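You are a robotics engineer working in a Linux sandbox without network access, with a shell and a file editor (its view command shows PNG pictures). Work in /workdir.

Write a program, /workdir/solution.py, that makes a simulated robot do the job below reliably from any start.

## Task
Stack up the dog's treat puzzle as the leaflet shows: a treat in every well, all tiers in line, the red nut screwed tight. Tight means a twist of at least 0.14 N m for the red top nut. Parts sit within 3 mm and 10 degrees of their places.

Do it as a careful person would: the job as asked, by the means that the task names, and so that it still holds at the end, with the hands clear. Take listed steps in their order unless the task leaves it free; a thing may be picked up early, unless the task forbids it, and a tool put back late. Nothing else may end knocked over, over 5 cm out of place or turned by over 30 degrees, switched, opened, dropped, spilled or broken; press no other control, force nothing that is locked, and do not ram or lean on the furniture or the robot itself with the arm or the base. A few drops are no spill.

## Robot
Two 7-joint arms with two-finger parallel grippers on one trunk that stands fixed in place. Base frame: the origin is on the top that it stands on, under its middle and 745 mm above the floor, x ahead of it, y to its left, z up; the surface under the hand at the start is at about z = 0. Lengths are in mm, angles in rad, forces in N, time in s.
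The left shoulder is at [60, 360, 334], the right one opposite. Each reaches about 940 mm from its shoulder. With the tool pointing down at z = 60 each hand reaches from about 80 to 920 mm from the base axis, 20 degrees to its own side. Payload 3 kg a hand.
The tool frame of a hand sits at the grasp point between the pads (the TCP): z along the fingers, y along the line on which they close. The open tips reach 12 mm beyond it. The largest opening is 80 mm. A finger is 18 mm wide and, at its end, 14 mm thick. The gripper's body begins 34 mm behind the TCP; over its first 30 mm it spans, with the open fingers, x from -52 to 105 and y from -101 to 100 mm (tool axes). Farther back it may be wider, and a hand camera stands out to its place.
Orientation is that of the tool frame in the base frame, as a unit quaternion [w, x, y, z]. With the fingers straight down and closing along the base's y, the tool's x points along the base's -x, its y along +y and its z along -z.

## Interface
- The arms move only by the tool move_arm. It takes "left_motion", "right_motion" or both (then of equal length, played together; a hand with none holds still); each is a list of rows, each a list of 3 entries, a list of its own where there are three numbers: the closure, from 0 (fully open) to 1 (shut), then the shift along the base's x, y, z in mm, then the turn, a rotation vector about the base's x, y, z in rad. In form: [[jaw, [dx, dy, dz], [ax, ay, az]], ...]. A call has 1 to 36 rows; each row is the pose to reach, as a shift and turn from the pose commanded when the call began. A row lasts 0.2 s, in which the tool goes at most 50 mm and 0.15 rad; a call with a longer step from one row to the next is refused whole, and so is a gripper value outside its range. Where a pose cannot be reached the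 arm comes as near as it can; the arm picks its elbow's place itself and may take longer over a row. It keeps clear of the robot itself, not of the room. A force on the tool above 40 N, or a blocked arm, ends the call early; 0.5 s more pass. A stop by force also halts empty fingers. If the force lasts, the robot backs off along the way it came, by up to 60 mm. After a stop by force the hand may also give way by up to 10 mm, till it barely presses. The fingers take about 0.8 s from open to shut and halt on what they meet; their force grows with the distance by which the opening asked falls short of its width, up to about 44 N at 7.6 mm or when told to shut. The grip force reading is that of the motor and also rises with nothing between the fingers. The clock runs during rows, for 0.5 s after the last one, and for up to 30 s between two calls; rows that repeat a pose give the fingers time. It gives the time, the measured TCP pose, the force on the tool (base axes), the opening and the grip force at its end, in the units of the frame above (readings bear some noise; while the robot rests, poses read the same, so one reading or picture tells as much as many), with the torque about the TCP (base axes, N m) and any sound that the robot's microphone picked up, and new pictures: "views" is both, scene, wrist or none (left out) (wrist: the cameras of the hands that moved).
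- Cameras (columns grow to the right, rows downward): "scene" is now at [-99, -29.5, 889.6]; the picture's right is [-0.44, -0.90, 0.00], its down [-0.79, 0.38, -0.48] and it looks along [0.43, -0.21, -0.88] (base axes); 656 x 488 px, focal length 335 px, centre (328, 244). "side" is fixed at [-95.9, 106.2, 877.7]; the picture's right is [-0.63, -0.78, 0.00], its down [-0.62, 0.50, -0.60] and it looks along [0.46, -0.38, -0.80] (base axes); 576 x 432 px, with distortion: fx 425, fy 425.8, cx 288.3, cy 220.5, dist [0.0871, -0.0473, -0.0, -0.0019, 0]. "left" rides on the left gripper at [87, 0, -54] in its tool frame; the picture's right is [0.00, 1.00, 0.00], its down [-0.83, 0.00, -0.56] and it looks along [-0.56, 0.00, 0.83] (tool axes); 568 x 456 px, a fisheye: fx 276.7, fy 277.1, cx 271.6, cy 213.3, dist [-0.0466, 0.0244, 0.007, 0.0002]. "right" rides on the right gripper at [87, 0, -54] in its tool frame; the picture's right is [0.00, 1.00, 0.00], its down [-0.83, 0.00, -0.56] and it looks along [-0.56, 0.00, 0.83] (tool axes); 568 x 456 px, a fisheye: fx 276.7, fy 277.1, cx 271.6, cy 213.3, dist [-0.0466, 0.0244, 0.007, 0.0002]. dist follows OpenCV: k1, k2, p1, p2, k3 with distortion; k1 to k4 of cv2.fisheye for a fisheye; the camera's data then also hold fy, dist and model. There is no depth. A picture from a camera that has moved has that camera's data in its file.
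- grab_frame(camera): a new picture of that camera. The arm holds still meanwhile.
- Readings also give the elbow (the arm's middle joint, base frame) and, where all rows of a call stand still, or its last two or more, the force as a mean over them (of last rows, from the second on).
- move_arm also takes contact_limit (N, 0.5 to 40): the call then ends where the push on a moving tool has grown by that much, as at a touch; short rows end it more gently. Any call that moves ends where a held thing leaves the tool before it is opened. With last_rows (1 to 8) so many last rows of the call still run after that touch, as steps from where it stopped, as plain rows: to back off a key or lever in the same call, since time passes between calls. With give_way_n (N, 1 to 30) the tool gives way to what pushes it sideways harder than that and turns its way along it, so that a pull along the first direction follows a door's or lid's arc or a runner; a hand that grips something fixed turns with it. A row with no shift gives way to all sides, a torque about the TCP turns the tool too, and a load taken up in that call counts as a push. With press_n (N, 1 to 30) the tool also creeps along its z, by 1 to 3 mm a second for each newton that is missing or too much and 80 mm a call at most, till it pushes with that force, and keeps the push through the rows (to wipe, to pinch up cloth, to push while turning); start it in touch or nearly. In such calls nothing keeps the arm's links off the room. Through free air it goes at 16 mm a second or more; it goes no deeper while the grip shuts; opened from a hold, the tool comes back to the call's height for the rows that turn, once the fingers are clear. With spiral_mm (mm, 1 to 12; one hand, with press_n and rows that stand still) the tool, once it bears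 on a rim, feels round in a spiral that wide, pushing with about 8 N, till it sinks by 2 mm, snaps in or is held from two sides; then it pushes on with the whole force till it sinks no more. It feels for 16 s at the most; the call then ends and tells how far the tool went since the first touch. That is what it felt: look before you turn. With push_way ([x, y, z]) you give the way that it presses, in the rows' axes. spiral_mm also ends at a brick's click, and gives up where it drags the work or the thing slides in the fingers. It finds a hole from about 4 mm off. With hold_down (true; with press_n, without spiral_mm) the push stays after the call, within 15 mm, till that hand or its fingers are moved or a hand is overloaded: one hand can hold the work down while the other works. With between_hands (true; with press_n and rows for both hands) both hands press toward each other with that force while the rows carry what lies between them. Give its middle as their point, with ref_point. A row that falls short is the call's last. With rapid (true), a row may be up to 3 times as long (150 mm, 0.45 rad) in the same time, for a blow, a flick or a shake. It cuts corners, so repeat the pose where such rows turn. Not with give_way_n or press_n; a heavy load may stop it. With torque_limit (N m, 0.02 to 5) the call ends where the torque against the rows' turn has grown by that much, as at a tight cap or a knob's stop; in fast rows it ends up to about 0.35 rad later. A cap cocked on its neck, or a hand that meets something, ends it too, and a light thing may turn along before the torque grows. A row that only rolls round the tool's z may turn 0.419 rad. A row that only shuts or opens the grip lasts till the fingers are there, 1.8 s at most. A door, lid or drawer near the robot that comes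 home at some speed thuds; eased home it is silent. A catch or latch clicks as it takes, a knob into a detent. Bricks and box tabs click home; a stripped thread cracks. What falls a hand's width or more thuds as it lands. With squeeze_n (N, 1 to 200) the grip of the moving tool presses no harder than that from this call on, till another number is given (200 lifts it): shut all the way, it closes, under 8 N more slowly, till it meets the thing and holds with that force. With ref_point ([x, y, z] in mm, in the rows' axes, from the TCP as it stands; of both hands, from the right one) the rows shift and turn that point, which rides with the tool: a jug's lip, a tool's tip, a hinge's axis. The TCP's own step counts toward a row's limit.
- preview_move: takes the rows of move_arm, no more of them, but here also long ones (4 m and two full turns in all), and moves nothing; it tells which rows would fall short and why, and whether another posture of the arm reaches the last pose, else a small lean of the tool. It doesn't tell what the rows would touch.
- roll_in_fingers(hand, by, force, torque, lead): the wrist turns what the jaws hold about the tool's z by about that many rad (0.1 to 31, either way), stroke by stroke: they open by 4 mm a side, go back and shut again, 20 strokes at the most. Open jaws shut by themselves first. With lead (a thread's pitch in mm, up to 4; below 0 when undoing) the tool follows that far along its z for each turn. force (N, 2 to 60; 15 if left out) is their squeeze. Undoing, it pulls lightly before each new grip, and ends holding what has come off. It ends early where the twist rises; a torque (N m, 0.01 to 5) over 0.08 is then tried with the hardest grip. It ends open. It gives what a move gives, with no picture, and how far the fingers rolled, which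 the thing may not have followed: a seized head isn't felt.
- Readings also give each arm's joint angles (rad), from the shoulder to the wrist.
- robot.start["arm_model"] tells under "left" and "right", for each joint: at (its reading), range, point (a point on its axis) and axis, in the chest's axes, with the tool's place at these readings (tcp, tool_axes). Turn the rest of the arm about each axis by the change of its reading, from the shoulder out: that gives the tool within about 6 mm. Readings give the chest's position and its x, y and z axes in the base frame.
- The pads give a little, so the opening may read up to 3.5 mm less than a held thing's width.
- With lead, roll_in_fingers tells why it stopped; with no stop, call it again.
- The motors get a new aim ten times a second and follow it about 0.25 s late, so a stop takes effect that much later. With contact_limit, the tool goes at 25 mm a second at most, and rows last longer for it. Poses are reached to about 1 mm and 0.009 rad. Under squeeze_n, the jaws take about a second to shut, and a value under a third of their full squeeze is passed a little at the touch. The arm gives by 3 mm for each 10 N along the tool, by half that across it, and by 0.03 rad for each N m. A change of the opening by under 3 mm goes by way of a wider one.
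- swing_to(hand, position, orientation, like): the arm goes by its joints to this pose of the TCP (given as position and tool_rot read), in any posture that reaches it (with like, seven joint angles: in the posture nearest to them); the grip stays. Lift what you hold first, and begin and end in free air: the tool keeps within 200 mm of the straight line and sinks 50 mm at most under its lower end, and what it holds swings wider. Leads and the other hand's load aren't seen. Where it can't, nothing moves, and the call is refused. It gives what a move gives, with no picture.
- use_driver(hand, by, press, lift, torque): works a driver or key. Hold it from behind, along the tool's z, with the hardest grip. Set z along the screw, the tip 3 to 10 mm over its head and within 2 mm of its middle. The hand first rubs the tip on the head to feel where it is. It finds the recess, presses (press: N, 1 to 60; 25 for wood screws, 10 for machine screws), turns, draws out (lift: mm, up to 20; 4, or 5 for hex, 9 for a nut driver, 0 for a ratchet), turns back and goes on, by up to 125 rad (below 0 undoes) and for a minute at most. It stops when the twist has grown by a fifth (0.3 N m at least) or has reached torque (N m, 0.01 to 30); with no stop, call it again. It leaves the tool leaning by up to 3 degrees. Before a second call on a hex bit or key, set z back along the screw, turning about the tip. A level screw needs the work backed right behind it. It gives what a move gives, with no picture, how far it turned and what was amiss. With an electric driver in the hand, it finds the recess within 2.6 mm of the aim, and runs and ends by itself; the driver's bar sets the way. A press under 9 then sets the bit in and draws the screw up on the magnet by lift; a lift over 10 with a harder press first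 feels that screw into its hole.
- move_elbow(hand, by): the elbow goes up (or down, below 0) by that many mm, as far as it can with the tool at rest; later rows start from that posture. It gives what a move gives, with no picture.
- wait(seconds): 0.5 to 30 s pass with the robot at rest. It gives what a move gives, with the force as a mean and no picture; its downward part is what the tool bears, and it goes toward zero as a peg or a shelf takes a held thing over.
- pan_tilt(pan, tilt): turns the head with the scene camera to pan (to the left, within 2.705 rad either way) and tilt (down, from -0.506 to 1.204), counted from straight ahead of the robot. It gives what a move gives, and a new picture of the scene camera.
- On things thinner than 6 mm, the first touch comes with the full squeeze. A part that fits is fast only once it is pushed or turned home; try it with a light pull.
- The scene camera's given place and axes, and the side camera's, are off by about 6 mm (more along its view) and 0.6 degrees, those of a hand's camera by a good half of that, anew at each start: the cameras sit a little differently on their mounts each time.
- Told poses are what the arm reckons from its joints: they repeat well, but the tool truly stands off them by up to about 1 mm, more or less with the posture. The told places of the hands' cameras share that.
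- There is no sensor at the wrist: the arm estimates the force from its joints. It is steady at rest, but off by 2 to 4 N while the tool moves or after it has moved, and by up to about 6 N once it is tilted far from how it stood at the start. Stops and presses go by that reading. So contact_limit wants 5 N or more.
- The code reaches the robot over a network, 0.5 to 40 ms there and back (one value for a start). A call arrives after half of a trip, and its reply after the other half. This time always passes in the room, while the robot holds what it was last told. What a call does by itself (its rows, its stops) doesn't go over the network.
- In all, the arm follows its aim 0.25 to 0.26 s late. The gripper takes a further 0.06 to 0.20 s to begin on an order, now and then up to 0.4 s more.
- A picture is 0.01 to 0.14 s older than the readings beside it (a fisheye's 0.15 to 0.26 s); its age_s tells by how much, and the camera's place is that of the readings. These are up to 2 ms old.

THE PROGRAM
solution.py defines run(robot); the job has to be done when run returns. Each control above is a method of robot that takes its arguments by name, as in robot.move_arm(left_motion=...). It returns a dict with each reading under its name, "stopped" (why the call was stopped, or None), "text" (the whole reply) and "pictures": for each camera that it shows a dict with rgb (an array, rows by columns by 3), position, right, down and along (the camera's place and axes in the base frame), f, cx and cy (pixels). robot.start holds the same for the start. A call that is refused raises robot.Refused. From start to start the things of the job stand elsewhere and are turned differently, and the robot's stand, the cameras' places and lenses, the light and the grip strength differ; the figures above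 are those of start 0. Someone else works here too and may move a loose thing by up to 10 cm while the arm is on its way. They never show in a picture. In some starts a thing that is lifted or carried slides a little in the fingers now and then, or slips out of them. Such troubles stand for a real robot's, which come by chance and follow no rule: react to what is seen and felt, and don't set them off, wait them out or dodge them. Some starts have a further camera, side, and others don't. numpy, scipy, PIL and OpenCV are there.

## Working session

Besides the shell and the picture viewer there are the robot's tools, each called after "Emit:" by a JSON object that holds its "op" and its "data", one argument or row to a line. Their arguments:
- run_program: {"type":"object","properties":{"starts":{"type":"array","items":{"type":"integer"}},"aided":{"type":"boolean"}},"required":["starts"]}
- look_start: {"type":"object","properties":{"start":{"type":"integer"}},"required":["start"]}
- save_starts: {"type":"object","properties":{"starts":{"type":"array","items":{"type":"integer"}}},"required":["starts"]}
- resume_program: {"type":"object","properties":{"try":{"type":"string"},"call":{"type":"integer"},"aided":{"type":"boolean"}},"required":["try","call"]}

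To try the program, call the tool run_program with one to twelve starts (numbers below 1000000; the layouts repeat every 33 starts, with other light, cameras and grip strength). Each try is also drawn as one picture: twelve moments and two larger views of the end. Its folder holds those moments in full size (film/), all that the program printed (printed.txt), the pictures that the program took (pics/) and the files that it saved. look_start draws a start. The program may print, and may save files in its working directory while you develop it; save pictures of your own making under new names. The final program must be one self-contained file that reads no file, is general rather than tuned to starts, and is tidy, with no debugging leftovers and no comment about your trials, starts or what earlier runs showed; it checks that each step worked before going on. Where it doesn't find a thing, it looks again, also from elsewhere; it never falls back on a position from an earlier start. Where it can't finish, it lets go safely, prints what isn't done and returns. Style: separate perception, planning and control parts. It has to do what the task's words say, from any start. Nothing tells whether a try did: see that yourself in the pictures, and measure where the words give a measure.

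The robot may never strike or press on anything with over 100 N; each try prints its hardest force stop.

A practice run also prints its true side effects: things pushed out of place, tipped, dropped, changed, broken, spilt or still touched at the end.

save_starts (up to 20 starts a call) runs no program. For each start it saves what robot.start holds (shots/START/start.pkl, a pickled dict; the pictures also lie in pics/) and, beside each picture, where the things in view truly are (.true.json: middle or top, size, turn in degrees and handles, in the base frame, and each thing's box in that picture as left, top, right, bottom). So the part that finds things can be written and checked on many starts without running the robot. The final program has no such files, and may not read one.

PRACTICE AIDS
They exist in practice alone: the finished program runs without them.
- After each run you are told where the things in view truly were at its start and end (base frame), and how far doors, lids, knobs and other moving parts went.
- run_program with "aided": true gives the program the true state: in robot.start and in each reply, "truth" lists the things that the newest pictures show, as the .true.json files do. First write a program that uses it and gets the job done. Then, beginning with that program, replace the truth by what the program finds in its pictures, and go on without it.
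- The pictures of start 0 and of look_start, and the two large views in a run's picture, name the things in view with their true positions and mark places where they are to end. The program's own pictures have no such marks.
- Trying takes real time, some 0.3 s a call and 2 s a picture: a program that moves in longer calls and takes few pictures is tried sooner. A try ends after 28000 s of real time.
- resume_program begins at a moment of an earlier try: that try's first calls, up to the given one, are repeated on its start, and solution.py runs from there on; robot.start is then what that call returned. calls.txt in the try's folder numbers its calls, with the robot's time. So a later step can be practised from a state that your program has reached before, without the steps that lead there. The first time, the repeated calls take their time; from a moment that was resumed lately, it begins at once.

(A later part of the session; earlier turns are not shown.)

View /workdir/runs/035_start113/film.png

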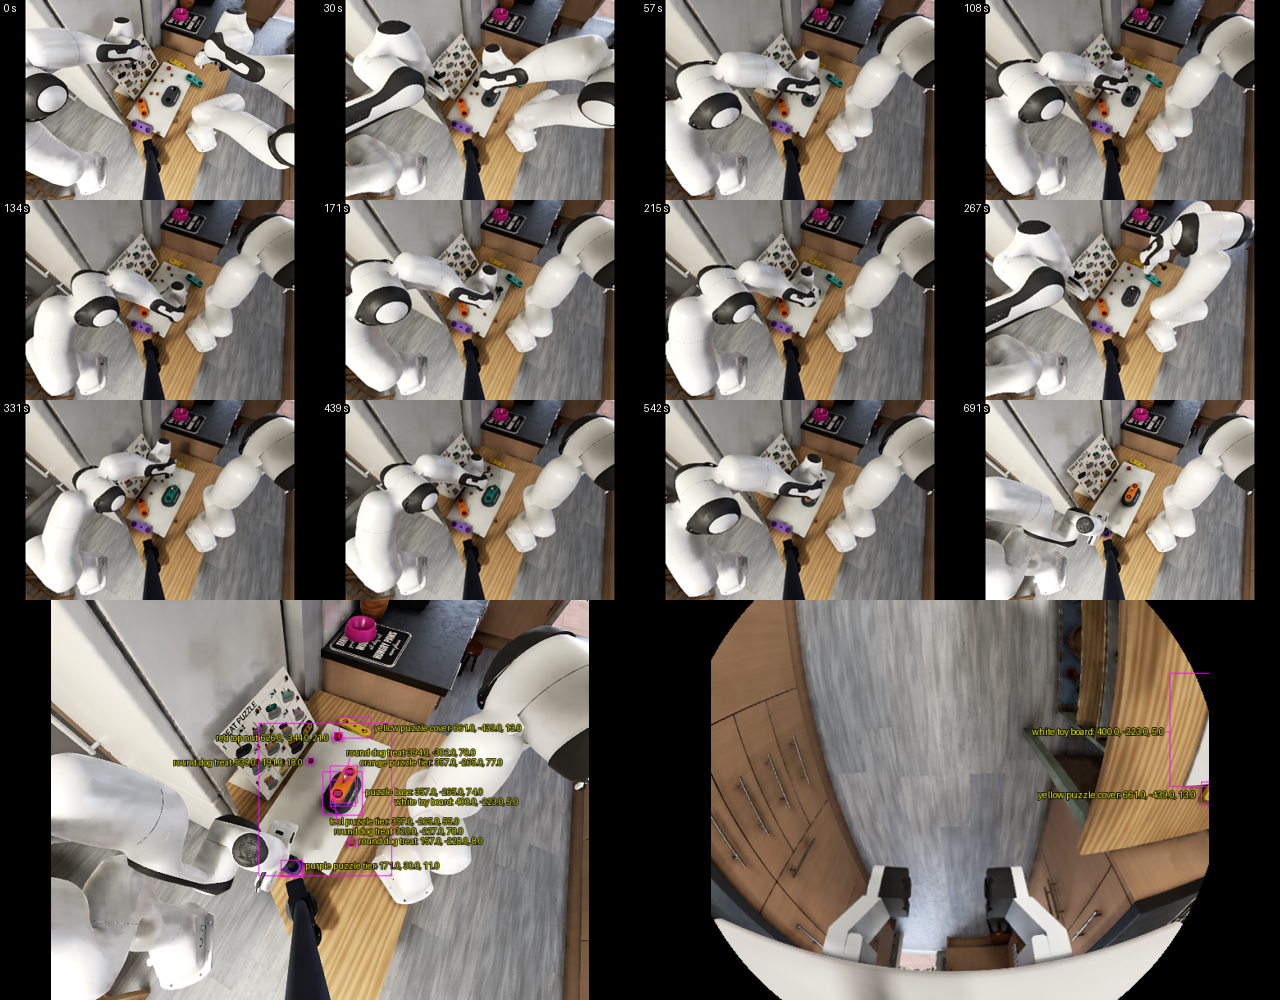

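View /workdir/runs/035_start122/film.png

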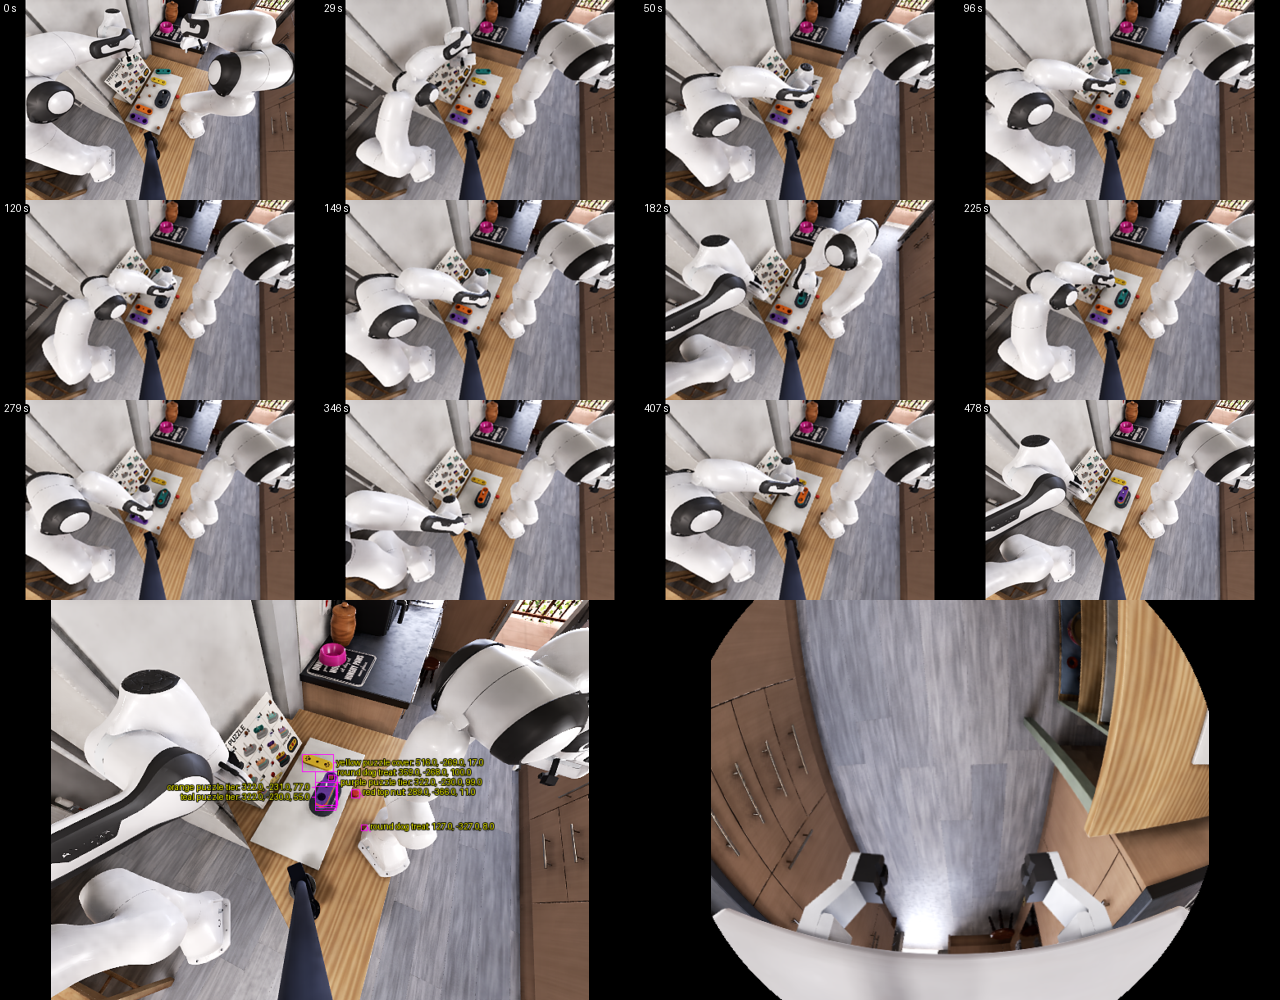

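```bash
cd /workdir; ls; wc -l src/*.py solution.py; cat src/a_head.py; cat src/c_plan.py
```

```text
__pycache__
a_self.py
a_self2.py
all.txt
build.sh
cam.py
collect.py
colstat.py
crop.py
cur.py
d1.py
d2.py
d3.py
dbgplan.py
devlog.py
devsee.py
devworld.py
e.py
ed.py
exp1.py
exp2.py
exp3.py
exp4.py
exp5.py
exp_self.py
final.py
geo1.py
geo2.py
kin0.py
kin1.py
lg.py
lib0.py
lib1.py
mont.py
noroute.pkl
ovl.py
p0.txt
p1.txt
pall.sh
pics
plantest.py
pp.sh
rp.py
runs
shots
showlog.py
sl.py
slips.py
smp.py
solution.py
src
src_023
src_026
src_028
src_029
src_032
src_035
start0
swings.pkl
swings2.pkl
t_cal.py
t_collect.py
t_drop.py
t_ev.py
t_flip.py
t_map.py
t_marks.py
t_nut.py
t_ovl.py
t_route.py
t_slab.py
t_stage.py
t_survey.py
t_treat.py
tools_truth.py
v
why.py
z.py
z10.py
z11.py
z12.py
z13.py
z14.py
z15.py
z16.py
z17.py
z2.py
z3.py
z4.py
z5.py
z6.py
z7.py
z8.py
z9.py
   336 src/a_head.py
   649 src/b_see.py
   780 src/c_plan.py
   610 src/d_control.py
  2375 solution.py
  4750 total
"""Stacks the dog's treat puzzle on its base and screws the red nut tight.

Lengths are in mm and angles in rad. A pose is a 4 x 4 matrix, in the robot's base frame unless
it says otherwise. The file has four parts: the things, perception, planning and control.
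"""
import copy
from collections import deque
from dataclasses import dataclass, field
from functools import cache
from itertools import islice, product

import cv2
import numpy as np
from scipy.ndimage import gaussian_filter1d, maximum_filter
from scipy.spatial.distance import cdist
from scipy.spatial.transform import Rotation

HANDS = ("left", "right")
UP = np.array([0.0, 0.0, 1.0])
CAMERA_PLACE, CAMERA_AXIS = np.array([87.0, 0, -54]), np.array([-0.56, 0, 0.83])  # in the tool's frame


# ======================================================================================
# Geometry and the things of the job
# ======================================================================================

def frame(rotation=None, position=(0, 0, 0)):
    pose = np.eye(4)
    if rotation is not None:
        pose[:3, :3] = rotation
    pose[:3, 3] = position
    return pose


def shift(x=0.0, y=0.0, z=0.0):
    return frame(None, (x, y, z))


def turn(vector):
    return Rotation.from_rotvec(vector).as_matrix()


def turn_between(start, end):
    """The rotation vector, in base axes, that takes one pose's axes to another's."""
    return Rotation.from_matrix(end[:3, :3] @ start[:3, :3].T).as_rotvec()


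def about_z(angle):
    c, s, o = np.cos(angle), np.sin(angle), np.zeros(np.shape(angle))
    return np.stack([c, -s, o, s, c, o, o, o, o + 1], -1).reshape(np.shape(angle) + (3, 3))


def about_y(angle):
    c, s, o = np.cos(angle), np.sin(angle), np.zeros(np.shape(angle))
    return np.stack([c, o, s, o, o + 1, o, -s, o, c], -1).reshape(np.shape(angle) + (3, 3))


def level(x, y, z, yaw=0.0):
    return frame(about_z(yaw), (x, y, z))


def raised(pose, by):
    return shift(z=by) @ pose


def at_height(pose, z):
    return raised(pose, z - pose[2, 3])


def inverse(pose):
    return frame(pose[:3, :3].T, -pose[:3, :3].T @ pose[:3, 3])


def carry(pose, points):
    return np.asarray(points, float) @ pose[:3, :3].T + pose[:3, 3]


def unit(vectors):
    return vectors / np.maximum(np.linalg.norm(vectors, axis=-1, keepdims=True), 1e-9)


def yaw_of(pose):
    return np.arctan2(pose[1, 0], pose[0, 0])


def tilt_of(pose):
    return np.arccos(np.clip(pose[2, 2], -1, 1))


def slope_of(pose):
    """The tilt, whichever face is up."""
    return min(tilt_of(pose), np.pi - tilt_of(pose))


def turned_over(pose):
    return pose @ np.diag([1.0, -1.0, -1.0, 1.0])


def apart(one, other):
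    """The level distance between two poses."""
    return np.linalg.norm(one[:2, 3] - other[:2, 3])


def wrap(angle, period=2 * np.pi):
    return (angle + period / 2) % period - period / 2


@dataclass(frozen=True)
class Prism:
    """A slab with round corners, centred on its frame and long along x; a disc if half is 0."""
    half: float  # of the straight stretch along x
    radius: float
    height: float
    openings: tuple = ()  # (x, radius) of the wells and holes in its top
    half_across: float = 0.0
    bevels: tuple = ((0, 0), (0, 0))  # (inset, height) at its foot and at its top
    underside: tuple = ()  # the openings in it

    def profile(self):
        """(inset, z) of each rim, from the foot up."""
        (foot_inset, foot), (top_inset, top) = self.bevels
        end = self.height / 2
        return [*dict.fromkeys([(foot_inset, -end), (0, foot - end), (0, end - top), (top_inset, end)])]

    def outline(self, spacing):
        """Points round the outline at z = 0, and their outward normals."""
        count = 2 * max(4, round(np.pi * self.radius / spacing / 2))
        angles = (np.arange(count) + 0.5) * np.pi / count - np.pi / 2
        normals = [np.stack([np.cos(angles), np.sin(angles), 0 * angles], 1)]
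        points = [normals[0] * self.radius + np.sign(normals[0]) * (self.half, self.half_across, 0)]
        for axis, half, beside in ((0, self.half, self.half_across), (1, self.half_across, self.half)):
            count = int(2 * half / spacing)
            along = half * (1 - (2 * np.arange(count) + 1) / max(count, 1))
            normals.append(np.tile(np.eye(3)[1 - axis], (count, 1)))
            points.append(np.outer(along, np.eye(3)[axis]) + normals[-1] * (beside + self.radius))
        points, normals = np.vstack(points), np.vstack(normals)
        return np.vstack([points, -points]), np.vstack([normals, -normals])

    def rims(self, spacing=6.0):
        points = self.outline(spacing)[0]
        return np.vstack([points + UP * self.height / 2, points - UP * self.height / 2])

    def outside(self, points):
        """How far points in its frame lie outside the outline, seen along z."""
        x, y = np.abs(points[..., 0]) - self.half, np.abs(points[..., 1]) - self.half_across
        return np.hypot(np.maximum(x, 0), np.maximum(y, 0)) + np.minimum(np.maximum(x, y), 0) - self.radius

    def skin(self, spacing=6.0):
        """Points on the rims, round the waist and over both faces."""
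        xs = np.arange(-self.half - self.radius, self.half + self.radius, spacing * 1.5)
        grid = np.array([(x, y, 0.0) for x in xs for y in xs])
        face = grid[self.outside(grid) < -2]
        lift = UP * self.height / 2
        return np.vstack([self.rims(spacing), self.outline(spacing)[0], face + lift, face - lift])


WELL_X, WELL_RADIUS, WELL_DEPTH, HOLE_RADIUS = 53.0, 18.0, 18.0, 6.5
WELLS = ((-WELL_X, WELL_RADIUS), (WELL_X, WELL_RADIUS))
HOLE = ((0, HOLE_RADIUS),)
TREAT = Prism(0, 11.9, 15, bevels=((1.5, 1.5), (1.5, 1.5)))
TIER = Prism(53, 27, 22, WELLS + HOLE, underside=HOLE)
COVER = Prism(53, 27, 14, HOLE, underside=HOLE)
NUT = Prism(0, 17.3, 22.5, bevels=((2.5, 3), (3.8, 5.2)), underside=((0, 4.3),))
NUT_PITCH = 1.25

# The base's frame lies in the middle of its underside.
PLATE = Prism(40, 60, 10)
BOSS = Prism(53, 27, 24, WELLS)
POST = Prism(0, 6, 79)
STUD = Prism(0, 4, 14)
BOSS_TOP = PLATE.height + BOSS.height
POST_TOP = BOSS_TOP + POST.height + STUD.height
BASE = ((PLATE, shift(z=PLATE.height / 2)),
        (BOSS, shift(z=BOSS_TOP - BOSS.height / 2)),
        (POST, shift(z=BOSS_TOP + POST.height / 2)),
        (STUD, shift(z=POST_TOP - STUD.height / 2)))

# The board's frame lies in the middle of its top.
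BOARD = Prism(310, 0, 10, half_across=155)

# The leaflet's frame lies in the middle of its lower edge, with y toward its back.
LEAFLET_WIDTH, LEAFLET_LEAN, LEAFLET_HEIGHT, LEAFLET_DEPTH = 420.0, 136.0, 265.0, 193.0
SHEET = Prism(LEAFLET_WIDTH / 2, 0, 1, half_across=np.hypot(LEAFLET_LEAN, LEAFLET_HEIGHT) / 2)
SHEET_PLACE = frame(turn((np.arctan2(LEAFLET_HEIGHT, LEAFLET_LEAN), 0, 0)),
                    (0, LEAFLET_LEAN / 2, LEAFLET_HEIGHT / 2))

SHAPES = {"treat": TREAT, "teal": TIER, "orange": TIER, "purple": TIER, "yellow": COVER, "red": NUT}
TITLES = {"treat": "treat", "teal": "teal tier", "orange": "orange tier", "purple": "purple tier",
          "yellow": "yellow cover", "red": "red nut"}


@dataclass(eq=False)
class Part:
    kind: str
    pose: np.ndarray
    seated: bool = False
    views: list = field(default_factory=list)  # the pictures that show it as it lies now

    @property
    def shape(self):
        return SHAPES[self.kind]

    @property
    def foot(self):
        return carry(self.pose, self.shape.rims())[:, 2].min()


@dataclass
class Load:
    """A part between the fingers."""
    hand: str
    part: Part
    in_hand: np.ndarray  # its pose in the tool's frame
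    square: bool  # whether it sits true enough to be seated
    sightings: list = field(default_factory=list)  # its pose in the tool's frame, by each picture so far


@dataclass(frozen=True)
class Step:
    """One picture of the leaflet: a kind of part, and its middle in the base's frame."""
    kind: str
    x: float
    z: float


def leaflet_steps():
    steps, top = [], BOSS_TOP
    for kind in ("teal", "orange", "purple", "yellow"):
        steps += [Step("treat", x, top - WELL_DEPTH + TREAT.height / 2) for x in (-WELL_X, WELL_X)]
        steps.append(Step(kind, 0.0, top + SHAPES[kind].height / 2))
        top += SHAPES[kind].height
    return steps + [Step("red", 0.0, top + NUT.height / 2)]


@dataclass
class World:
    """What is known of the things on the table."""
    board: np.ndarray
    base: np.ndarray
    leaflet: np.ndarray
    parts: list = field(default_factory=list)
    load: Load = None

    def lacking(self, kind):
        """How many parts of a kind are not accounted for."""
        known = self.parts + ([self.load.part] if self.load else [])
        return sum(step.kind == kind for step in leaflet_steps()) - sum(part.kind == kind for part in known)

    def off_board(self, points):
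        """How far points lie outside the board's outline; below 0 over it."""
        return BOARD.outside(carry(inverse(self.board), points))

    def ground(self, points, margin=0.0):
        return np.where(self.off_board(points) < margin, BOARD.height, 0.0)

    def support(self, points):
        """The height at which a small part would rest: on the ground, the base, a slab or in a well."""
        heights = self.ground(points)
        for shape, pose in self.solids():
            if shape.half:
                local = carry(inverse(pose), points)
                off_well = np.hypot(np.abs(local[..., 0]) - WELL_X, local[..., 1])
                top = pose[2, 3] + shape.height / 2 - WELL_DEPTH * (off_well < 12) * (shape in (TIER, BOSS))
                heights = np.maximum(heights, top * (shape.outside(local) < 0))
        return heights

    def top_slab(self):
        """The uppermost tier or cover on the base, or None."""
        slabs = [part for part in self.parts if part.seated and part.shape.half]
        return max(slabs, key=lambda part: part.pose[2, 3], default=None)

    def twist(self):
        """How far the uppermost slab is out of line with the base."""
        slab = self.top_slab()
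        return wrap(yaw_of(slab.pose) - yaw_of(self.base), np.pi) if slab else 0.0

    def seat(self, step):
        return self.base @ level(0, 0, step.z, self.twist() if step.x else 0.0) @ shift(step.x)

    def move_base(self, pose):
        for part in self.parts:
            if part.seated:
                part.pose = pose @ inverse(self.base) @ part.pose
        self.base = pose

    def solids(self):
        """(prism, pose) of the base's pieces and of the parts."""
        return [(shape, self.base @ place) for shape, place in BASE] + [(part.shape, part.pose) for part in self.parts]

    def post(self):
        return self.solids()[2:4]

    def occluders(self, part, eye):
        """The solids beside a part that may hide it from an eye, or be taken for it."""
        rims = carry(part.pose, part.shape.rims(12))
        rays = rims + unit(eye - rims) * np.arange(6, 150, 6)[:, None, None]
        found = []
        for shape, pose in self.solids():
            local = carry(inverse(pose), rays)
            between = ((shape.outside(local) < 3) & (np.abs(local[..., 2]) < shape.height / 2)).any()
            confusing = (shape is TREAT or not part.shape.half) and pose[2, 3] + shape.height / 2 > rims[:, 2].min() + 3
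            if (between or confusing) and shape.outside(carry(inverse(pose), part.pose[:3, 3])) > 0:
                found.append((shape, pose))
        return found

    def off_base(self, part):
        """How far a part's middle lies outside the base's outline."""
        return PLATE.outside(carry(inverse(self.base), part.pose[:3, 3]))

    def loose(self, kind=None):
        return [part for part in self.parts if not part.seated and kind in (None, part.kind)]


FINGER_REACH = 12.0
FULL_OPENING = 80.0
HAND_BOXES = np.array([  # lowest and highest corner, in the tool's frame
    [(-24, -102, -108), (24, 102, -34)],  # body
    [(-56, -17, -85), (-24, 17, -47)],  # plug
    [(68, -16, -90), (106, 16, -48)],  # camera
    [(24, -12, -110), (70, 12, -78)],  # its stalk
    [(-44, -44, -170), (44, 44, -104)],  # wrist
    [(-28, -100, -160), (28, 100, -104)],  # its handle and cable
], float)
BOX_CORNERS = np.array([(i, j, k) for i in (0, 1) for j in (0, 1) for k in (0, 1)])


def hand_boxes(opening):
    side = opening / 2
    fingers = [[(-9, side, -6), (9, side + 14.5, FINGER_REACH)],
               [(-11, side, -34), (11, side + 26, -6)]]
    mirrored = [[(low[0], -high[1], low[2]), (high[0], -low[1], high[2])] for low, high in fingers]
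    return np.concatenate([fingers, mirrored, HAND_BOXES])


def box_corners(boxes):
    return np.stack([boxes[:, BOX_CORNERS[:, i], i] for i in range(3)], -1)


# ======================================================================================
# Planning
# ======================================================================================

def tool_axes(yaw, pitch=0.0):
    """Fingers down, the camera looking toward yaw; pitch lifts the camera's side."""
    return about_z(yaw) @ np.diag([-1.0, 1.0, -1.0]) @ about_y(pitch)


def balls(points, radius=0.0):
    points = np.asarray(points, float).reshape(-1, 3)
    return np.column_stack([points, np.broadcast_to(radius, len(points))])


class Arm:
    """The kinematics of one arm."""
    UPPER, FORE, WRIST = np.array([82.5, 0, 316]), np.array([-82.5, 0, 384]), np.array([-88.0, 0, 207])
    SPAN = 810.0  # from the shoulder to the last joint
    RADII = np.array([62, 62, 68, 68, 62, 62, 62, 60, 55, 55, 55, 55], float)

    def __init__(self, start, hand):
        model = start["arm_model"][hand]
        self.shoulder = np.add(model["point"][0], start["chest position"])
        self.low, self.high = np.array(model["range"], float).T
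        self.signs = np.ones(7)
        self.signs[::2] = np.sign(model["axis"][0][2])

    def chain(self, posture):
        """The tool's pose, and balls that enclose the links."""
        q = np.asarray(posture) * self.signs
        upper = about_z(q[0]) @ about_y(q[1]) @ about_z(q[2])
        fore = upper @ about_y(q[3])
< truncated lines 472-958 >
... hand can bring the part all the way to its seat."""
        obstacles = {hand: self.obstacles(hand, part) for hand in HANDS}
        placings = {}

        def evaluate(candidate):
            hand, grip = candidate
            key = (hand, tuple(np.round(grip.in_hand, 2).ravel() + 0.0))
            reach = placings.get(key, True) and self.grasp(hand, grip, obstacles[hand])
            if reach and key not in placings:
                placings[key] = self.placing(hand, part, step, grip.in_hand)
            return reach and placings[key] and Pick(part, grip, reach, True, reach.cost + placings[key].cost)

        return cheapest([(cost + 0.3 * (hand != busy), (hand, grip)) for cost, grip in grips(part)
                         for hand in HANDS if grip.square and cost < limit], evaluate)

    def any_pick(self, part, busy, limit=np.inf):
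        obstacles = {hand: self.obstacles(hand, part) for hand in HANDS}
        least = 1.2 if self.world.off_base(part) < 0 else 3.0

        def evaluate(candidate):
            hand, grip = candidate
            reach = self.grasp(hand, grip, obstacles[hand], least)
            return reach and Pick(part, grip, reach, False, reach.cost + RELAY_COST)

        return cheapest([(cost + 0.3 * (hand != busy), (hand, grip))
                         for cost, grip in grips(part) for hand in HANDS if cost < limit], evaluate)

    def pick(self, step, busy):
        """What to take next for a step, with which hand and how. Parts on the base go first, then
        those beside it, before the stack grows."""
        rings = ([], [], [])
        for part in sorted(self.world.loose(step.kind), key=self.crowding):
            rings[np.digitize(self.world.off_base(part), (0, 70))].append(part)
        return next(filter(None, (self.best_pick(parts, step, busy) for parts in rings)), None)

    def best_pick(self, parts, step, busy):
        picks = []
        for choose in (lambda part: self.direct_pick(part, step, busy), lambda part: self.any_pick(part, busy)):
            for part in parts:
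                picks += filter(None, [choose(part)])
                if picks and picks[-1].cost < 2.5:
                    break
            if any(pick.cost < RELAY_COST + 1 for pick in picks):
                break
        return min(picks, key=lambda pick: pick.cost, default=None)

    def stroke(self, found, way, obstacles, boxes=hand_boxes):
        """The best of these (cost, hand, grip) with which the fingertips can go the given way."""
        def evaluate(candidate):
            hand, grip = candidate
            first, last = (self.reach(hand, [raised(tool, HOVER), tool], boxes(grip.opening), obstacles[hand])
                           for tool in (grip.tool, shift(*way) @ grip.tool))
            return first and last and Stroke(first, grip.opening, way, first.cost)

        return cheapest([(cost, (hand, grip)) for cost, hand, grip in found], evaluate)

    def nudge(self, well, treat, busy):
        """A stroke that brings a treat to the middle of its well, with one finger in the well and
        the other beside the stack."""
        way = (well - treat)[:3, 3] * (1, 1, 0)
        face = shift(*-way * min(1.0, 4.5 / max(np.linalg.norm(way), 0.1))) @ raised(well, TREAT.height / 2)
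        found = [(cost + 0.3 * (hand != busy), hand, grip)
                 for cost, grip in touches(face, YAWS, (0.0,), [(50, 32)]) for hand in HANDS]
        obstacles = {hand: self.obstacles(hand) for hand in HANDS}
        return self.stroke(found, way, obstacles, lambda opening: hand_boxes(opening)[1:])

    def drag(self, part, busy):
        """A stroke that draws a part to where it can be gripped, or None."""
        pose, shape = part.pose, part.shape
        obstacles = {hand: self.obstacles(hand, part) for hand in HANDS}
        pitches = np.radians((0, -15, -30, 25, 48))
        if shape.half:
            top = (pose if pose[2, 2] > 0 else turned_over(pose)) @ shift(z=shape.height / 2)
            found = [(cost + abs(x) / 50, grip) for x in (0, WELL_X, -WELL_X)
                     for cost, grip in touches(top @ shift(x), YAWS, pitches, [(30, 0)])]
        else:
            top = level(*pose[:2, 3], 2 * pose[2, 3] - part.foot)
            found = touches(top, YAWS, pitches, [(0, 0), (60, 37), (60, -37)])
        found = [(cost + 0.3 * (hand != busy), hand, grip) for cost, grip in found for hand in HANDS
                 if self.grasp(hand, grip, obstacles[hand])]
        for way in self.free_ways(part, obstacles[busy]) if found else ():
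            part.pose = shift(*way) @ pose
            pick = self.any_pick(part, busy, limit=2.0 if tilt_of(pose) < 0.5 else 9.0)
            part.pose = pose
            stroke = pick and pick.cost < RELAY_COST + 4 + 6 * tilt_of(pose) and self.stroke(found, way, obstacles)
            if stroke:
                return stroke
        return None

    def free_ways(self, part, obstacles):
        """Level shifts, the short ones first, by which a part neither meets a thing nor has to climb."""
        world, pose = self.world, part.pose
        rims = carry(pose, part.shape.rims())
        low = obstacles.balls[obstacles.balls[:, 2] - obstacles.balls[:, 3] < rims[:, 2].max()]
        farthest_out = max(-20.0, world.off_board(pose[:3, 3]) + 30 * (part.foot < 3))

        def gap(way):
            return (cdist(rims + way, low[:, :3]) - low[:, 3]).min()

        def under_board(way):
            return (world.ground(rims + way, 1.0) > rims[:, 2] + 3).sum()

        for far, angle in product((25, 45, 70, 100), YAWS):
            way = about_z(yaw_of(world.board) + angle)[:, 0] * far
            climbs = under_board(way) > under_board(0) and not 0.05 < slope_of(pose) < 0.8
            meets = min(gap(way * share) for share in (0.2, 0.4, 0.6, 0.8, 1.0)) < min(5.0, gap(0) - 0.5)
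            if not climbs and not meets and world.off_board(pose[:3, 3] + way) <= farthest_out:
                yield way

    def clearing_pick(self, parts, busy):
        """A pick of a neighbour without which one of these parts could be gripped."""
        world = self.world
        pairs = [(gap_between(part, other), k, part, other)
                 for k, (part, other) in enumerate(product(parts, world.loose())) if other is not part]
        for gap, _, part, other in sorted(pairs)[:4]:
            world.parts.remove(other)
            helps = gap < 70 and self.any_pick(part, busy)
            world.parts.append(other)
            pick = helps and self.any_pick(other, busy)
            if pick:
                return pick
        return None

    def crowding(self, part):
        """The gap to the nearest large thing, so that what lies in its way goes first."""
        large = [(other.shape, other.pose) for other in self.world.loose() if other.shape is not TREAT]
        large.append((PLATE, self.world.base))
        return min(shape.outside(carry(inverse(pose), part.pose[:3, 3])) for shape, pose in large)

    def free_spots(self, shape, obstacles):
        """Level poses on the board where a part would lie free, the best first."""
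        world, spots = self.world, []
        for x, y in product(np.arange(-280, 281, 20), np.arange(-130, 131, 20)):
            middle = carry(world.board, (x, y, 0))
            near = obstacles.balls[np.linalg.norm(obstacles.balls[:, :2] - middle[:2], axis=1) < 260]
            near = near[near[:, 2] - near[:, 3] < 150]
            for yaw in YAWS[:12:2] if shape.half else (0.0,):
                spot = level(*middle, yaw)
                gap = (shape.outside(carry(inverse(spot), near[:, :3])) - near[:, 3]).min(initial=60)
                inset = -world.off_board(carry(spot, shape.outline(12)[0])).max()
                if gap > 14 and inset > (3 if shape.half else 25):
                    spots.append((0.06 * max(0, 50 - gap) + apart(spot, world.base) / 400, spot))
        return [spot for _, spot in sorted(spots, key=lambda pair: pair[0])]

    def laying(self, hand, part, in_hand, step=None):
        """The way down to a free spot on the board, from which the step can be done if one is given.
        A slab that is upside down is turned over on the way, if it is held by its end."""
        shape, obstacles = part.shape, self.obstacles(hand, part)
        boxes, spots = hand_boxes(2 * shape.radius + 12), self.free_spots(shape, obstacles)
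        by_its_end = shape.half and in_hand[0, 3] > 0 and abs(carry(inverse(in_hand), PAD * UP)[0]) > END_OFFSET
        choices = [(way_over, spot) for spot in spots[:300] if by_its_end and in_hand[2, 2] > 0.3]
        for way, spot in choices + [(way_down, spot) for spot in spots[:60]]:
            yaws = (yaw_of(spot), yaw_of(spot) + np.pi) if shape.half else YAWS[::2]
            reach = cheapest([(0.0, way(shape, in_hand, spot[:3, 3], yaw)) for yaw in yaws],
                             lambda poses: self.reach(hand, poses, boxes, obstacles, least=5))
            if reach and reach.cost < 4 and (step is None or self.leads_on(part, spot, step, hand)):
                return reach
        return None

    def still_free(self, reach, load):
        """Whether a way down to a spot on the board has stayed free, for the hand and its load."""
        boxes = np.vstack([hand_boxes(2 * load.part.shape.radius + 12), load_boxes(load.part.shape, load.in_hand)])
        return self.obstacles(reach.hand).room(reach.poses[1], boxes) > 2

    def leads_on(self, part, lying, step, hand):
        pose = part.pose
        part.pose = raised(lying, part.shape.height / 2)
        pick = self.direct_pick(part, step, hand, limit=1.5)
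        part.pose = pose
        return pick is not None and pick.cost < 4

    # ---- getting there ----

    def route(self, hand, start, goal, boxes, idle=None, refused=()):
        """(whether to swing or go straight, posture) for each leg of a free way, or None.
        The hand goes straight out of a narrow place and straight into one, and swings in between."""
        arm = self.arms[hand]
        close, wide = (self.obstacles(hand, idle=idle, swinging=swinging) for swinging in (False, True))

        def passable(*swing):
            was_refused = any(np.abs(np.subtract(swing, other)).max() < 0.15 for other in refused)
            return not was_refused and self.swing_is_free(arm, *swing, boxes, wide)

        exits = []
        for pair in islice(self.exits(arm, start, goal, boxes, close, wide), 60):
            exits.append(pair)
            if passable(*pair):
                stops = pair
                break
        else:
            stops = detour(exits, self.stations(arm, (start + goal) / 2, boxes, wide), passable)
        if stops is None:
            return None
        return ([(False, stops[0])] * (stops[0] is not start) + [(True, posture) for posture in stops[1:]]
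                + [(False, goal)] * (stops[-1] is not goal))

    def exits(self, arm, start, goal, boxes, close, wide):
        """Pairs of postures in free air, a straight move from the start and from the goal; the nearest first."""
        ends = [arm.chain(start)[0], arm.chain(goal)[0]]
        needed = [min(20.0, room - 1, 0.7 * room) for room in (close.room(tool, boxes) for tool in ends)]

        @cache
        def exit_of(end, way):
            posture = (start, goal)[end]
            if any(way):
                posture = self.straight(arm, posture, np.array(way), boxes, close, needed[end])
            return posture if posture is not None and self.is_free(arm, posture, boxes, wide, SWING_ROOM) else None

        asides = [(0, 0)] + [(far * np.cos(yaw), far * np.sin(yaw)) for far in (70, 150) for yaw in YAWS[::3]]
        heights = min(tool[2, 3] for tool in ends) + np.array([0, 40, 80, 130, 190, 260, 340])
        choices = sorted(product(heights, asides, asides), key=lambda c: c[0] + 1.2 * np.hypot(*zip(*c[1:])).sum())
        ways = [tuple((*aside, (height - tool[2, 3]) * (height - tool[2, 3] > 15)) for aside, tool in zip(both, ends))
                for height, *both in choices]
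        for out, back in dict.fromkeys(ways):
            if exit_of(0, out) is not None and exit_of(1, back) is not None:
                yield exit_of(0, out), exit_of(1, back)

    def stations(self, arm, like, boxes, obstacles):
        """Postures in the free air over the board, those most like a given one first."""
        places = carry(self.world.board, [*product((-210, -70, 70, 210), (-90, 40), (200, 310))])
        found = [arm.postures(frame(tool_axes(yaw), place)) for place, yaw in product(places, YAWS[::3])]
        best = [postures[arm.strain(postures).argmin()] for postures in found if len(postures)]
        free = [posture for posture in best if self.is_free(arm, posture, boxes, obstacles, 30)]
        return sorted(free, key=lambda posture: np.linalg.norm(posture - like))

    @staticmethod
    def is_free(arm, posture, boxes, obstacles, needed):
        tool, links = arm.chain(posture)
        return (obstacles.height(tool, boxes) >= needed and obstacles.room(tool, boxes) >= needed
                and obstacles.room_for_links(links) >= 0)

    def straight(self, arm, posture, way, boxes, obstacles, needed):
        """The posture at the end of a straight move, or None if that is not free."""
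        tool = arm.chain(posture)[0]
        count = int(np.linalg.norm(way) / 25) + 1
        for k in range(1, count + 1):
            posture = arm.nearest(shift(*way * k / count) @ tool, posture)
            if posture is None or not self.is_free(arm, posture, boxes, obstacles, needed):
                return None
        return posture

    def swing_is_free(self, arm, start, goal, boxes, obstacles, at_ends=SWING_ROOM):
        """The joints turn evenly in a swing, but with a load the robot bends its way so that the lean does.
        The way is least sure in the middle of a long swing."""
        ends, sweep = np.array([arm.chain(posture)[0] for posture in (start, goal)]), np.abs(goal - start).max()
        line = np.linspace(*ends[:, :3, 3], 20)
        count = int(np.clip(sweep / 0.07 + np.linalg.norm(line[-1] - line[0]) / 30, 4, 60))
        shares = np.linspace(0, 1, count + 2)[1:-1]
        for share in (*shares[::4], *np.delete(shares, np.s_[::4])):
            posture, needed = start + (goal - start) * share, at_ends + min(10 * sweep, 16) * np.sin(np.pi * share)
            tool = arm.chain(posture)[0]
            strays = tool[2, 3] < line[:, 2].min() - 40 or np.linalg.norm(line - tool[:3, 3], axis=1).min() > 185
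            if strays or not self.is_free(arm, posture, boxes, obstacles, needed):
                return False
            bend = np.cross(unit((1 - share, share) @ ends[:, 2, :3]), tool[2, :3])
            if self.world.load and np.linalg.norm(bend) > 0.03:
                posture = arm.nearest(tool @ frame(turn(unit(bend) * np.arcsin(np.linalg.norm(bend)))), posture)
                if posture is None or not self.is_free(arm, posture, boxes, obstacles, needed):
                    return False
        return True
```

```bash
cd /workdir; sed -n 1,260p src/c_plan.py
```

```text
# ======================================================================================
# Planning
# ======================================================================================

def tool_axes(yaw, pitch=0.0):
    """Fingers down, the camera looking toward yaw; pitch lifts the camera's side."""
    return about_z(yaw) @ np.diag([-1.0, 1.0, -1.0]) @ about_y(pitch)


def balls(points, radius=0.0):
    points = np.asarray(points, float).reshape(-1, 3)
    return np.column_stack([points, np.broadcast_to(radius, len(points))])


class Arm:
    """The kinematics of one arm."""
    UPPER, FORE, WRIST = np.array([82.5, 0, 316]), np.array([-82.5, 0, 384]), np.array([-88.0, 0, 207])
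    SPAN = 810.0  # from the shoulder to the last joint
    RADII = np.array([62, 62, 68, 68, 62, 62, 62, 60, 55, 55, 55, 55], float)

    def __init__(self, start, hand):
        model = start["arm_model"][hand]
        self.shoulder = np.add(model["point"][0], start["chest position"])
        self.low, self.high = np.array(model["range"], float).T
        self.signs = np.ones(7)
        self.signs[::2] = np.sign(model["axis"][0][2])

    def chain(self, posture):
        """The tool's pose, and balls that enclose the links."""
        q = np.asarray(posture) * self.signs
        upper = about_z(q[0]) @ about_y(q[1]) @ about_z(q[2])
        fore = upper @ about_y(q[3])
        last = fore @ about_z(q[4]) @ about_y(q[5])
        elbow = self.shoulder + upper @ self.UPPER
        wrist = elbow + fore @ self.FORE
        pivot = about_z(q[0]) @ (0, 58, 0)
        centres = [self.shoulder + pivot, self.shoulder - pivot,
                   self.shoulder + upper @ (0, 0, 120), self.shoulder + upper @ (0, 0, 220),
                   elbow + upper @ (0, 50, 0), elbow + upper @ (0, -50, 0),
                   elbow + fore @ (-82.5, 0, 110), elbow + fore @ (-82.5, 0, 240),
                   wrist + last @ (0, 50, 0), wrist + last @ (0, -50, 0),
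                   wrist + last @ (-88, 0, -25), wrist + last @ (-88, 0, 45)]
        return frame(last @ about_z(q[6]), wrist + last @ self.WRIST), balls(centres, self.RADII)

    def postures(self, tool):
        """Postures that give this tool pose, for a row of angles of the last joint."""
        q7 = np.linspace(self.low[6], self.high[6], 200) * self.signs[6]
        last = tool[:3, :3] @ about_z(-q7)
        span = tool[:3, 3] - last @ self.WRIST - self.shoulder
        a, b = np.linalg.norm(self.UPPER), np.linalg.norm(self.FORE)
        straight = np.arctan2(self.UPPER[0], self.UPPER[2]) - np.arctan2(self.FORE[0], self.FORE[2])
        found = []
        with np.errstate(invalid="ignore"):
            q4 = straight + np.arccos(((span ** 2).sum(1) - a * a - b * b) / (2 * a * b))
            in_fore = about_y(-q4) @ self.UPPER + self.FORE
            in_last = np.einsum("nji,nj->ni", last, span)
            bend = np.arccos(in_fore[:, 2] / np.hypot(in_last[:, 0], in_last[:, 2]))
            for way in (1, -1):
                q6 = way * bend - np.arctan2(in_last[:, 0], in_last[:, 2])
                bent = np.einsum("nij,nj->ni", about_y(q6), in_last)
                q5 = np.arctan2(in_fore[:, 1], in_fore[:, 0]) - np.arctan2(bent[:, 1], bent[:, 0])
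                upper = last @ about_y(-q6) @ about_z(-q5) @ about_y(-q4)
                for s in (1, -1):
                    q1 = np.arctan2(s * upper[:, 1, 2], s * upper[:, 0, 2])
                    q3 = np.arctan2(s * upper[:, 2, 1], -s * upper[:, 2, 0])
                    found.append(np.stack([q1, s * np.arccos(upper[:, 2, 2]), q3, q4, q5, q6, q7], 1))
            q = (np.concatenate(found) * self.signs - self.low) % (2 * np.pi) + self.low
            return q[(self.slack(q) > 0.06) & (np.abs(q[:, 2]) < 1.5) & (np.abs(q[:, 4]) < 2.0)]

    def slack(self, postures):
        return np.minimum(postures - self.low, self.high - postures).min(-1)

    def strain(self, postures):
        """Low for a posture with the elbow up, a straight forearm and room in each joint."""
        room = np.minimum(postures - self.low, self.high - postures)
        crowded = (np.maximum(0.45 - room, 0) ** 2).sum(-1) * 9
        twists = np.abs(postures[..., [2, 4]])
        return crowded + twists @ (0.5, 0.4) + np.maximum(twists - 0.9, 0) @ (5, 3)

    def nearest(self, tool, posture):
        """The posture for a nearby tool pose that this one leads to, or None."""
        found = self.postures(tool)
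        if not len(found):
            return None
        steps = np.linalg.norm(found - posture, axis=1)
        return found[steps.argmin()] if steps.min() < 1.2 else None

    def foot(self):
        x, y = self.shoulder[:2]
        column = [(x + dx, y, z) for z in (0, 35, 70, 105) for dx in (0, -70)]
        neck = [(x, y, z) for z in (170, 205, 240, 275)]
        return np.vstack([balls(column, 98), balls(neck, 70)])

    def body(self, posture):
        """Balls that enclose the whole arm and its hand."""
        tool, links = self.chain(posture)
        hand = [(0, y, z) for y in (-60, 0, 60) for z in (-20, -70, -125)] + [(70, 0, -70)]
        return np.vstack([links, balls(carry(tool, hand), 52)])


def trunk_balls():
    foot = [(36 * np.cos(a), 36 * np.sin(a), z) for a in np.arange(16) * np.pi / 8 for z in (12, 38)]
    plate = [(x, y, 96) for x in range(-114, 67, 12) for y in (-20, -7, 7, 20)]
    heights = np.arange(60, 880, 20)
    pole = np.stack([np.interp(heights, (120, 430, 890), (0, -70, -100)), 0 * heights, heights], 1)
    return np.vstack([balls(foot, 20), balls(plate, 11), balls(pole, np.where(heights < 90, 36, 26))])


def leaflet_balls():
    xs = np.linspace(-LEAFLET_WIDTH / 2, LEAFLET_WIDTH / 2, 29)
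    sheet = [(x, LEAFLET_LEAN * t, LEAFLET_HEIGHT * t) for x in xs for t in np.linspace(0, 1, 21)]
    prop = [(x, y, z) for x in xs[[0, -1]] for y in np.linspace(20, LEAFLET_DEPTH, 10)
            for z in np.arange(0, min(y / LEAFLET_LEAN, 0.9) * LEAFLET_HEIGHT, 25)]
    return balls(sheet + prop, 5)


def furniture_balls():
    """The fridge behind the leaflet and the counter at the table's end, in the leaflet's frame."""
    fridge_plan = [(x, 305) for x in range(-270, 500, 70)] + [(-270, y) for y in range(375, 700, 70)]
    fridge = [(x, y, z) for x, y in fridge_plan for z in range(60, 900, 70)]
    counter = [(x, y, z) for y in range(-470, 300, 70) for x, z in ((520, 60), (520, 125), (600, 125))]
    return balls(fridge + counter, 80)


class Obstacles:
    """Everything that one arm has to keep clear of, as balls over the board and the table."""
    PLENTY = 35.0
    WRIST_TO_SHOULDER = 170.0  # what the robot keeps between one arm's wrist and the other's shoulder
    SKINS = {shape: shape.skin() for shape in (TREAT, TIER, COVER, NUT, PLATE, BOSS)}
    BACKDROP = np.vstack([leaflet_balls(), furniture_balls()])

    def __init__(self, world, other_arm, stand, without=None, stack=True):
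        self.world, self.other_shoulder = world, other_arm[:2, :3]
        tall = [other_arm, stand, balls(carry(world.leaflet, self.BACKDROP[:, :3]), self.BACKDROP[:, 3])]
        for shape, offset in BASE[2:]:
            zs = np.arange(shape.height / 2 - shape.radius + 1, -shape.height / 2, -3.0)
            tall.append(balls(carry(world.base @ offset, np.outer(zs, UP)), shape.radius))
        solids = [(part.shape, part.pose) for part in world.parts
                  if part is not without and (stack or not part.seated)]
        if stack:
            solids += [(shape, world.base @ offset) for shape, offset in BASE[:2]]
        self.tall = np.vstack(tall)
        self.balls = np.vstack(tall + [balls(carry(pose, self.SKINS[shape])) for shape, pose in solids])

    def room(self, tool, boxes):
        """The least distance from boxes in the tool's frame to anything that stands on the table."""
        local, radii = (self.balls[:, :3] - tool[:3, 3]) @ tool[:3, :3], self.balls[:, 3]
        out = np.maximum(boxes[:, 0].min(0) - local, local - boxes[:, 1].max(0))
        near = np.maximum(np.maximum(out[:, 0], out[:, 1]), out[:, 2]) < radii + self.PLENTY
        local = local[near].T[:, None]
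        out = np.maximum(np.maximum(boxes[:, 0].T[..., None] - local, local - boxes[:, 1].T[..., None]), 0)
        return (np.sqrt((out * out).sum(0).min(0)) - radii[near]).min(initial=self.PLENTY)

    def height(self, tool, boxes):
        """The least height of boxes in the tool's frame over the board or the table."""
        corners = carry(tool, box_corners(boxes).reshape(-1, 3))
        return (corners[:, 2] - self.world.ground(corners, margin=2.0)).min()

    def room_along(self, poses, boxes, least):
        """The least room on a way down, or None if that is too little."""
        if self.height(poses[-1], boxes) < min(least, 1.5):
            return None
        if len(poses) == 2:
            poses = [poses[0] * (1 - share) + poses[1] * share for share in (0.0, 0.3, 0.55, 0.8, 1.0)]
        room = self.PLENTY
        for pose in poses[::-1]:
            room = min(room, self.room(pose, boxes))
            if room < least:
                return None
        return room

    def room_for_links(self, links):
        moving = links[3:]
        distance = cdist(moving[:, :3], self.tall[:, :3]) - self.tall[:, 3]
        wrist = cdist(links[8:10, :3], self.other_shoulder).min() - self.WRIST_TO_SHOULDER
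        return min((distance.min(1) - moving[:, 3]).min(), (moving[:, 2] - moving[:, 3]).min() - 50, wrist)


@dataclass(frozen=True)
class Handling:
    """How a kind of part is gripped."""
    grip_height: float  # of the point between the pads, over the part's middle
    squeeze: float  # N


HANDLING = {TREAT: Handling(4.5, 5), TIER: Handling(-1, 200), COVER: Handling(1.5, 200), NUT: Handling(0, 15)}
PAD = 8.0  # from the TCP to the point between the pads
HOVER = 85.0
SWING_ROOM = 14.0
RELAY_COST = 6.0
LEVEL_ENOUGH = np.radians(10)
PITCH_RANGE = np.radians((-28, 48))
PITCHES = np.radians((0, 15, -15, 30, 44))
STEEP_VIEWS, SLANT_VIEWS = (34, 17, 0), (0,)  # the hand's pitch in degrees; at 34 its camera looks straight down
YAWS = np.arange(24) * np.pi / 12
SLAB_OFFSETS = (0, 15, -15, 28, -28, 39, -39, 46, -46, 52, -52)  # of the pads from a slab's middle
END_OFFSET = 43  # beyond it, a slab's end can swing through under the palm
PARKED = {"left": np.array([0.96, -0.7, 0, 2.5, 0, 1.34, 0.0]),
          "right": np.array([-1.95, -0.15, 0.3, 2.35, 0, 0.94, -0.8])}


@dataclass
class Reach:
    """A way in for one hand: it swings to the first pose, and goes straight on through the others."""
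    hand: str
    poses: list
    posture: np.ndarray
    cost: float


@dataclass
class Grip:
    tool: np.ndarray
    in_hand: np.ndarray  # the part's pose in the tool's frame, once the fingers have closed
    opening: float  # of the fingers as they come down
    square: bool  # whether the part will sit true enough to be seated
    plumb: bool = False  # whether the hand comes straight down, and not along its fingers

    def off(self, by):
        """The tool's pose on its way in."""
        return raised(self.tool, by) if self.plumb else backed(self.tool, by)


@dataclass
class Stroke:
    """The fingertips come down on a part and draw it along."""
    reach: Reach
    opening: float
    way: np.ndarray
    cost: float


@dataclass
class Pick:
    part: Part
    grip: Grip
    reach: Reach
    to_seat: bool  # else the part has to be laid down and gripped anew
    cost: float


def backed(tool, by):
    return tool @ shift(z=-by)


def other_hand(hand):
    return HANDS[1 - HANDS.index(hand)]


def load_boxes(shape, in_hand):
    rims = shape.rims()
    slices = np.array_split(carry(in_hand, rims[rims[:, 0].argsort()]), 8 if shape.half else 1)
    return np.array([[points.min(0), points.max(0)] for points in slices])


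def gap_between(part, other):
    return other.shape.outside(carry(inverse(other.pose) @ part.pose, part.shape.rims())).min()
```

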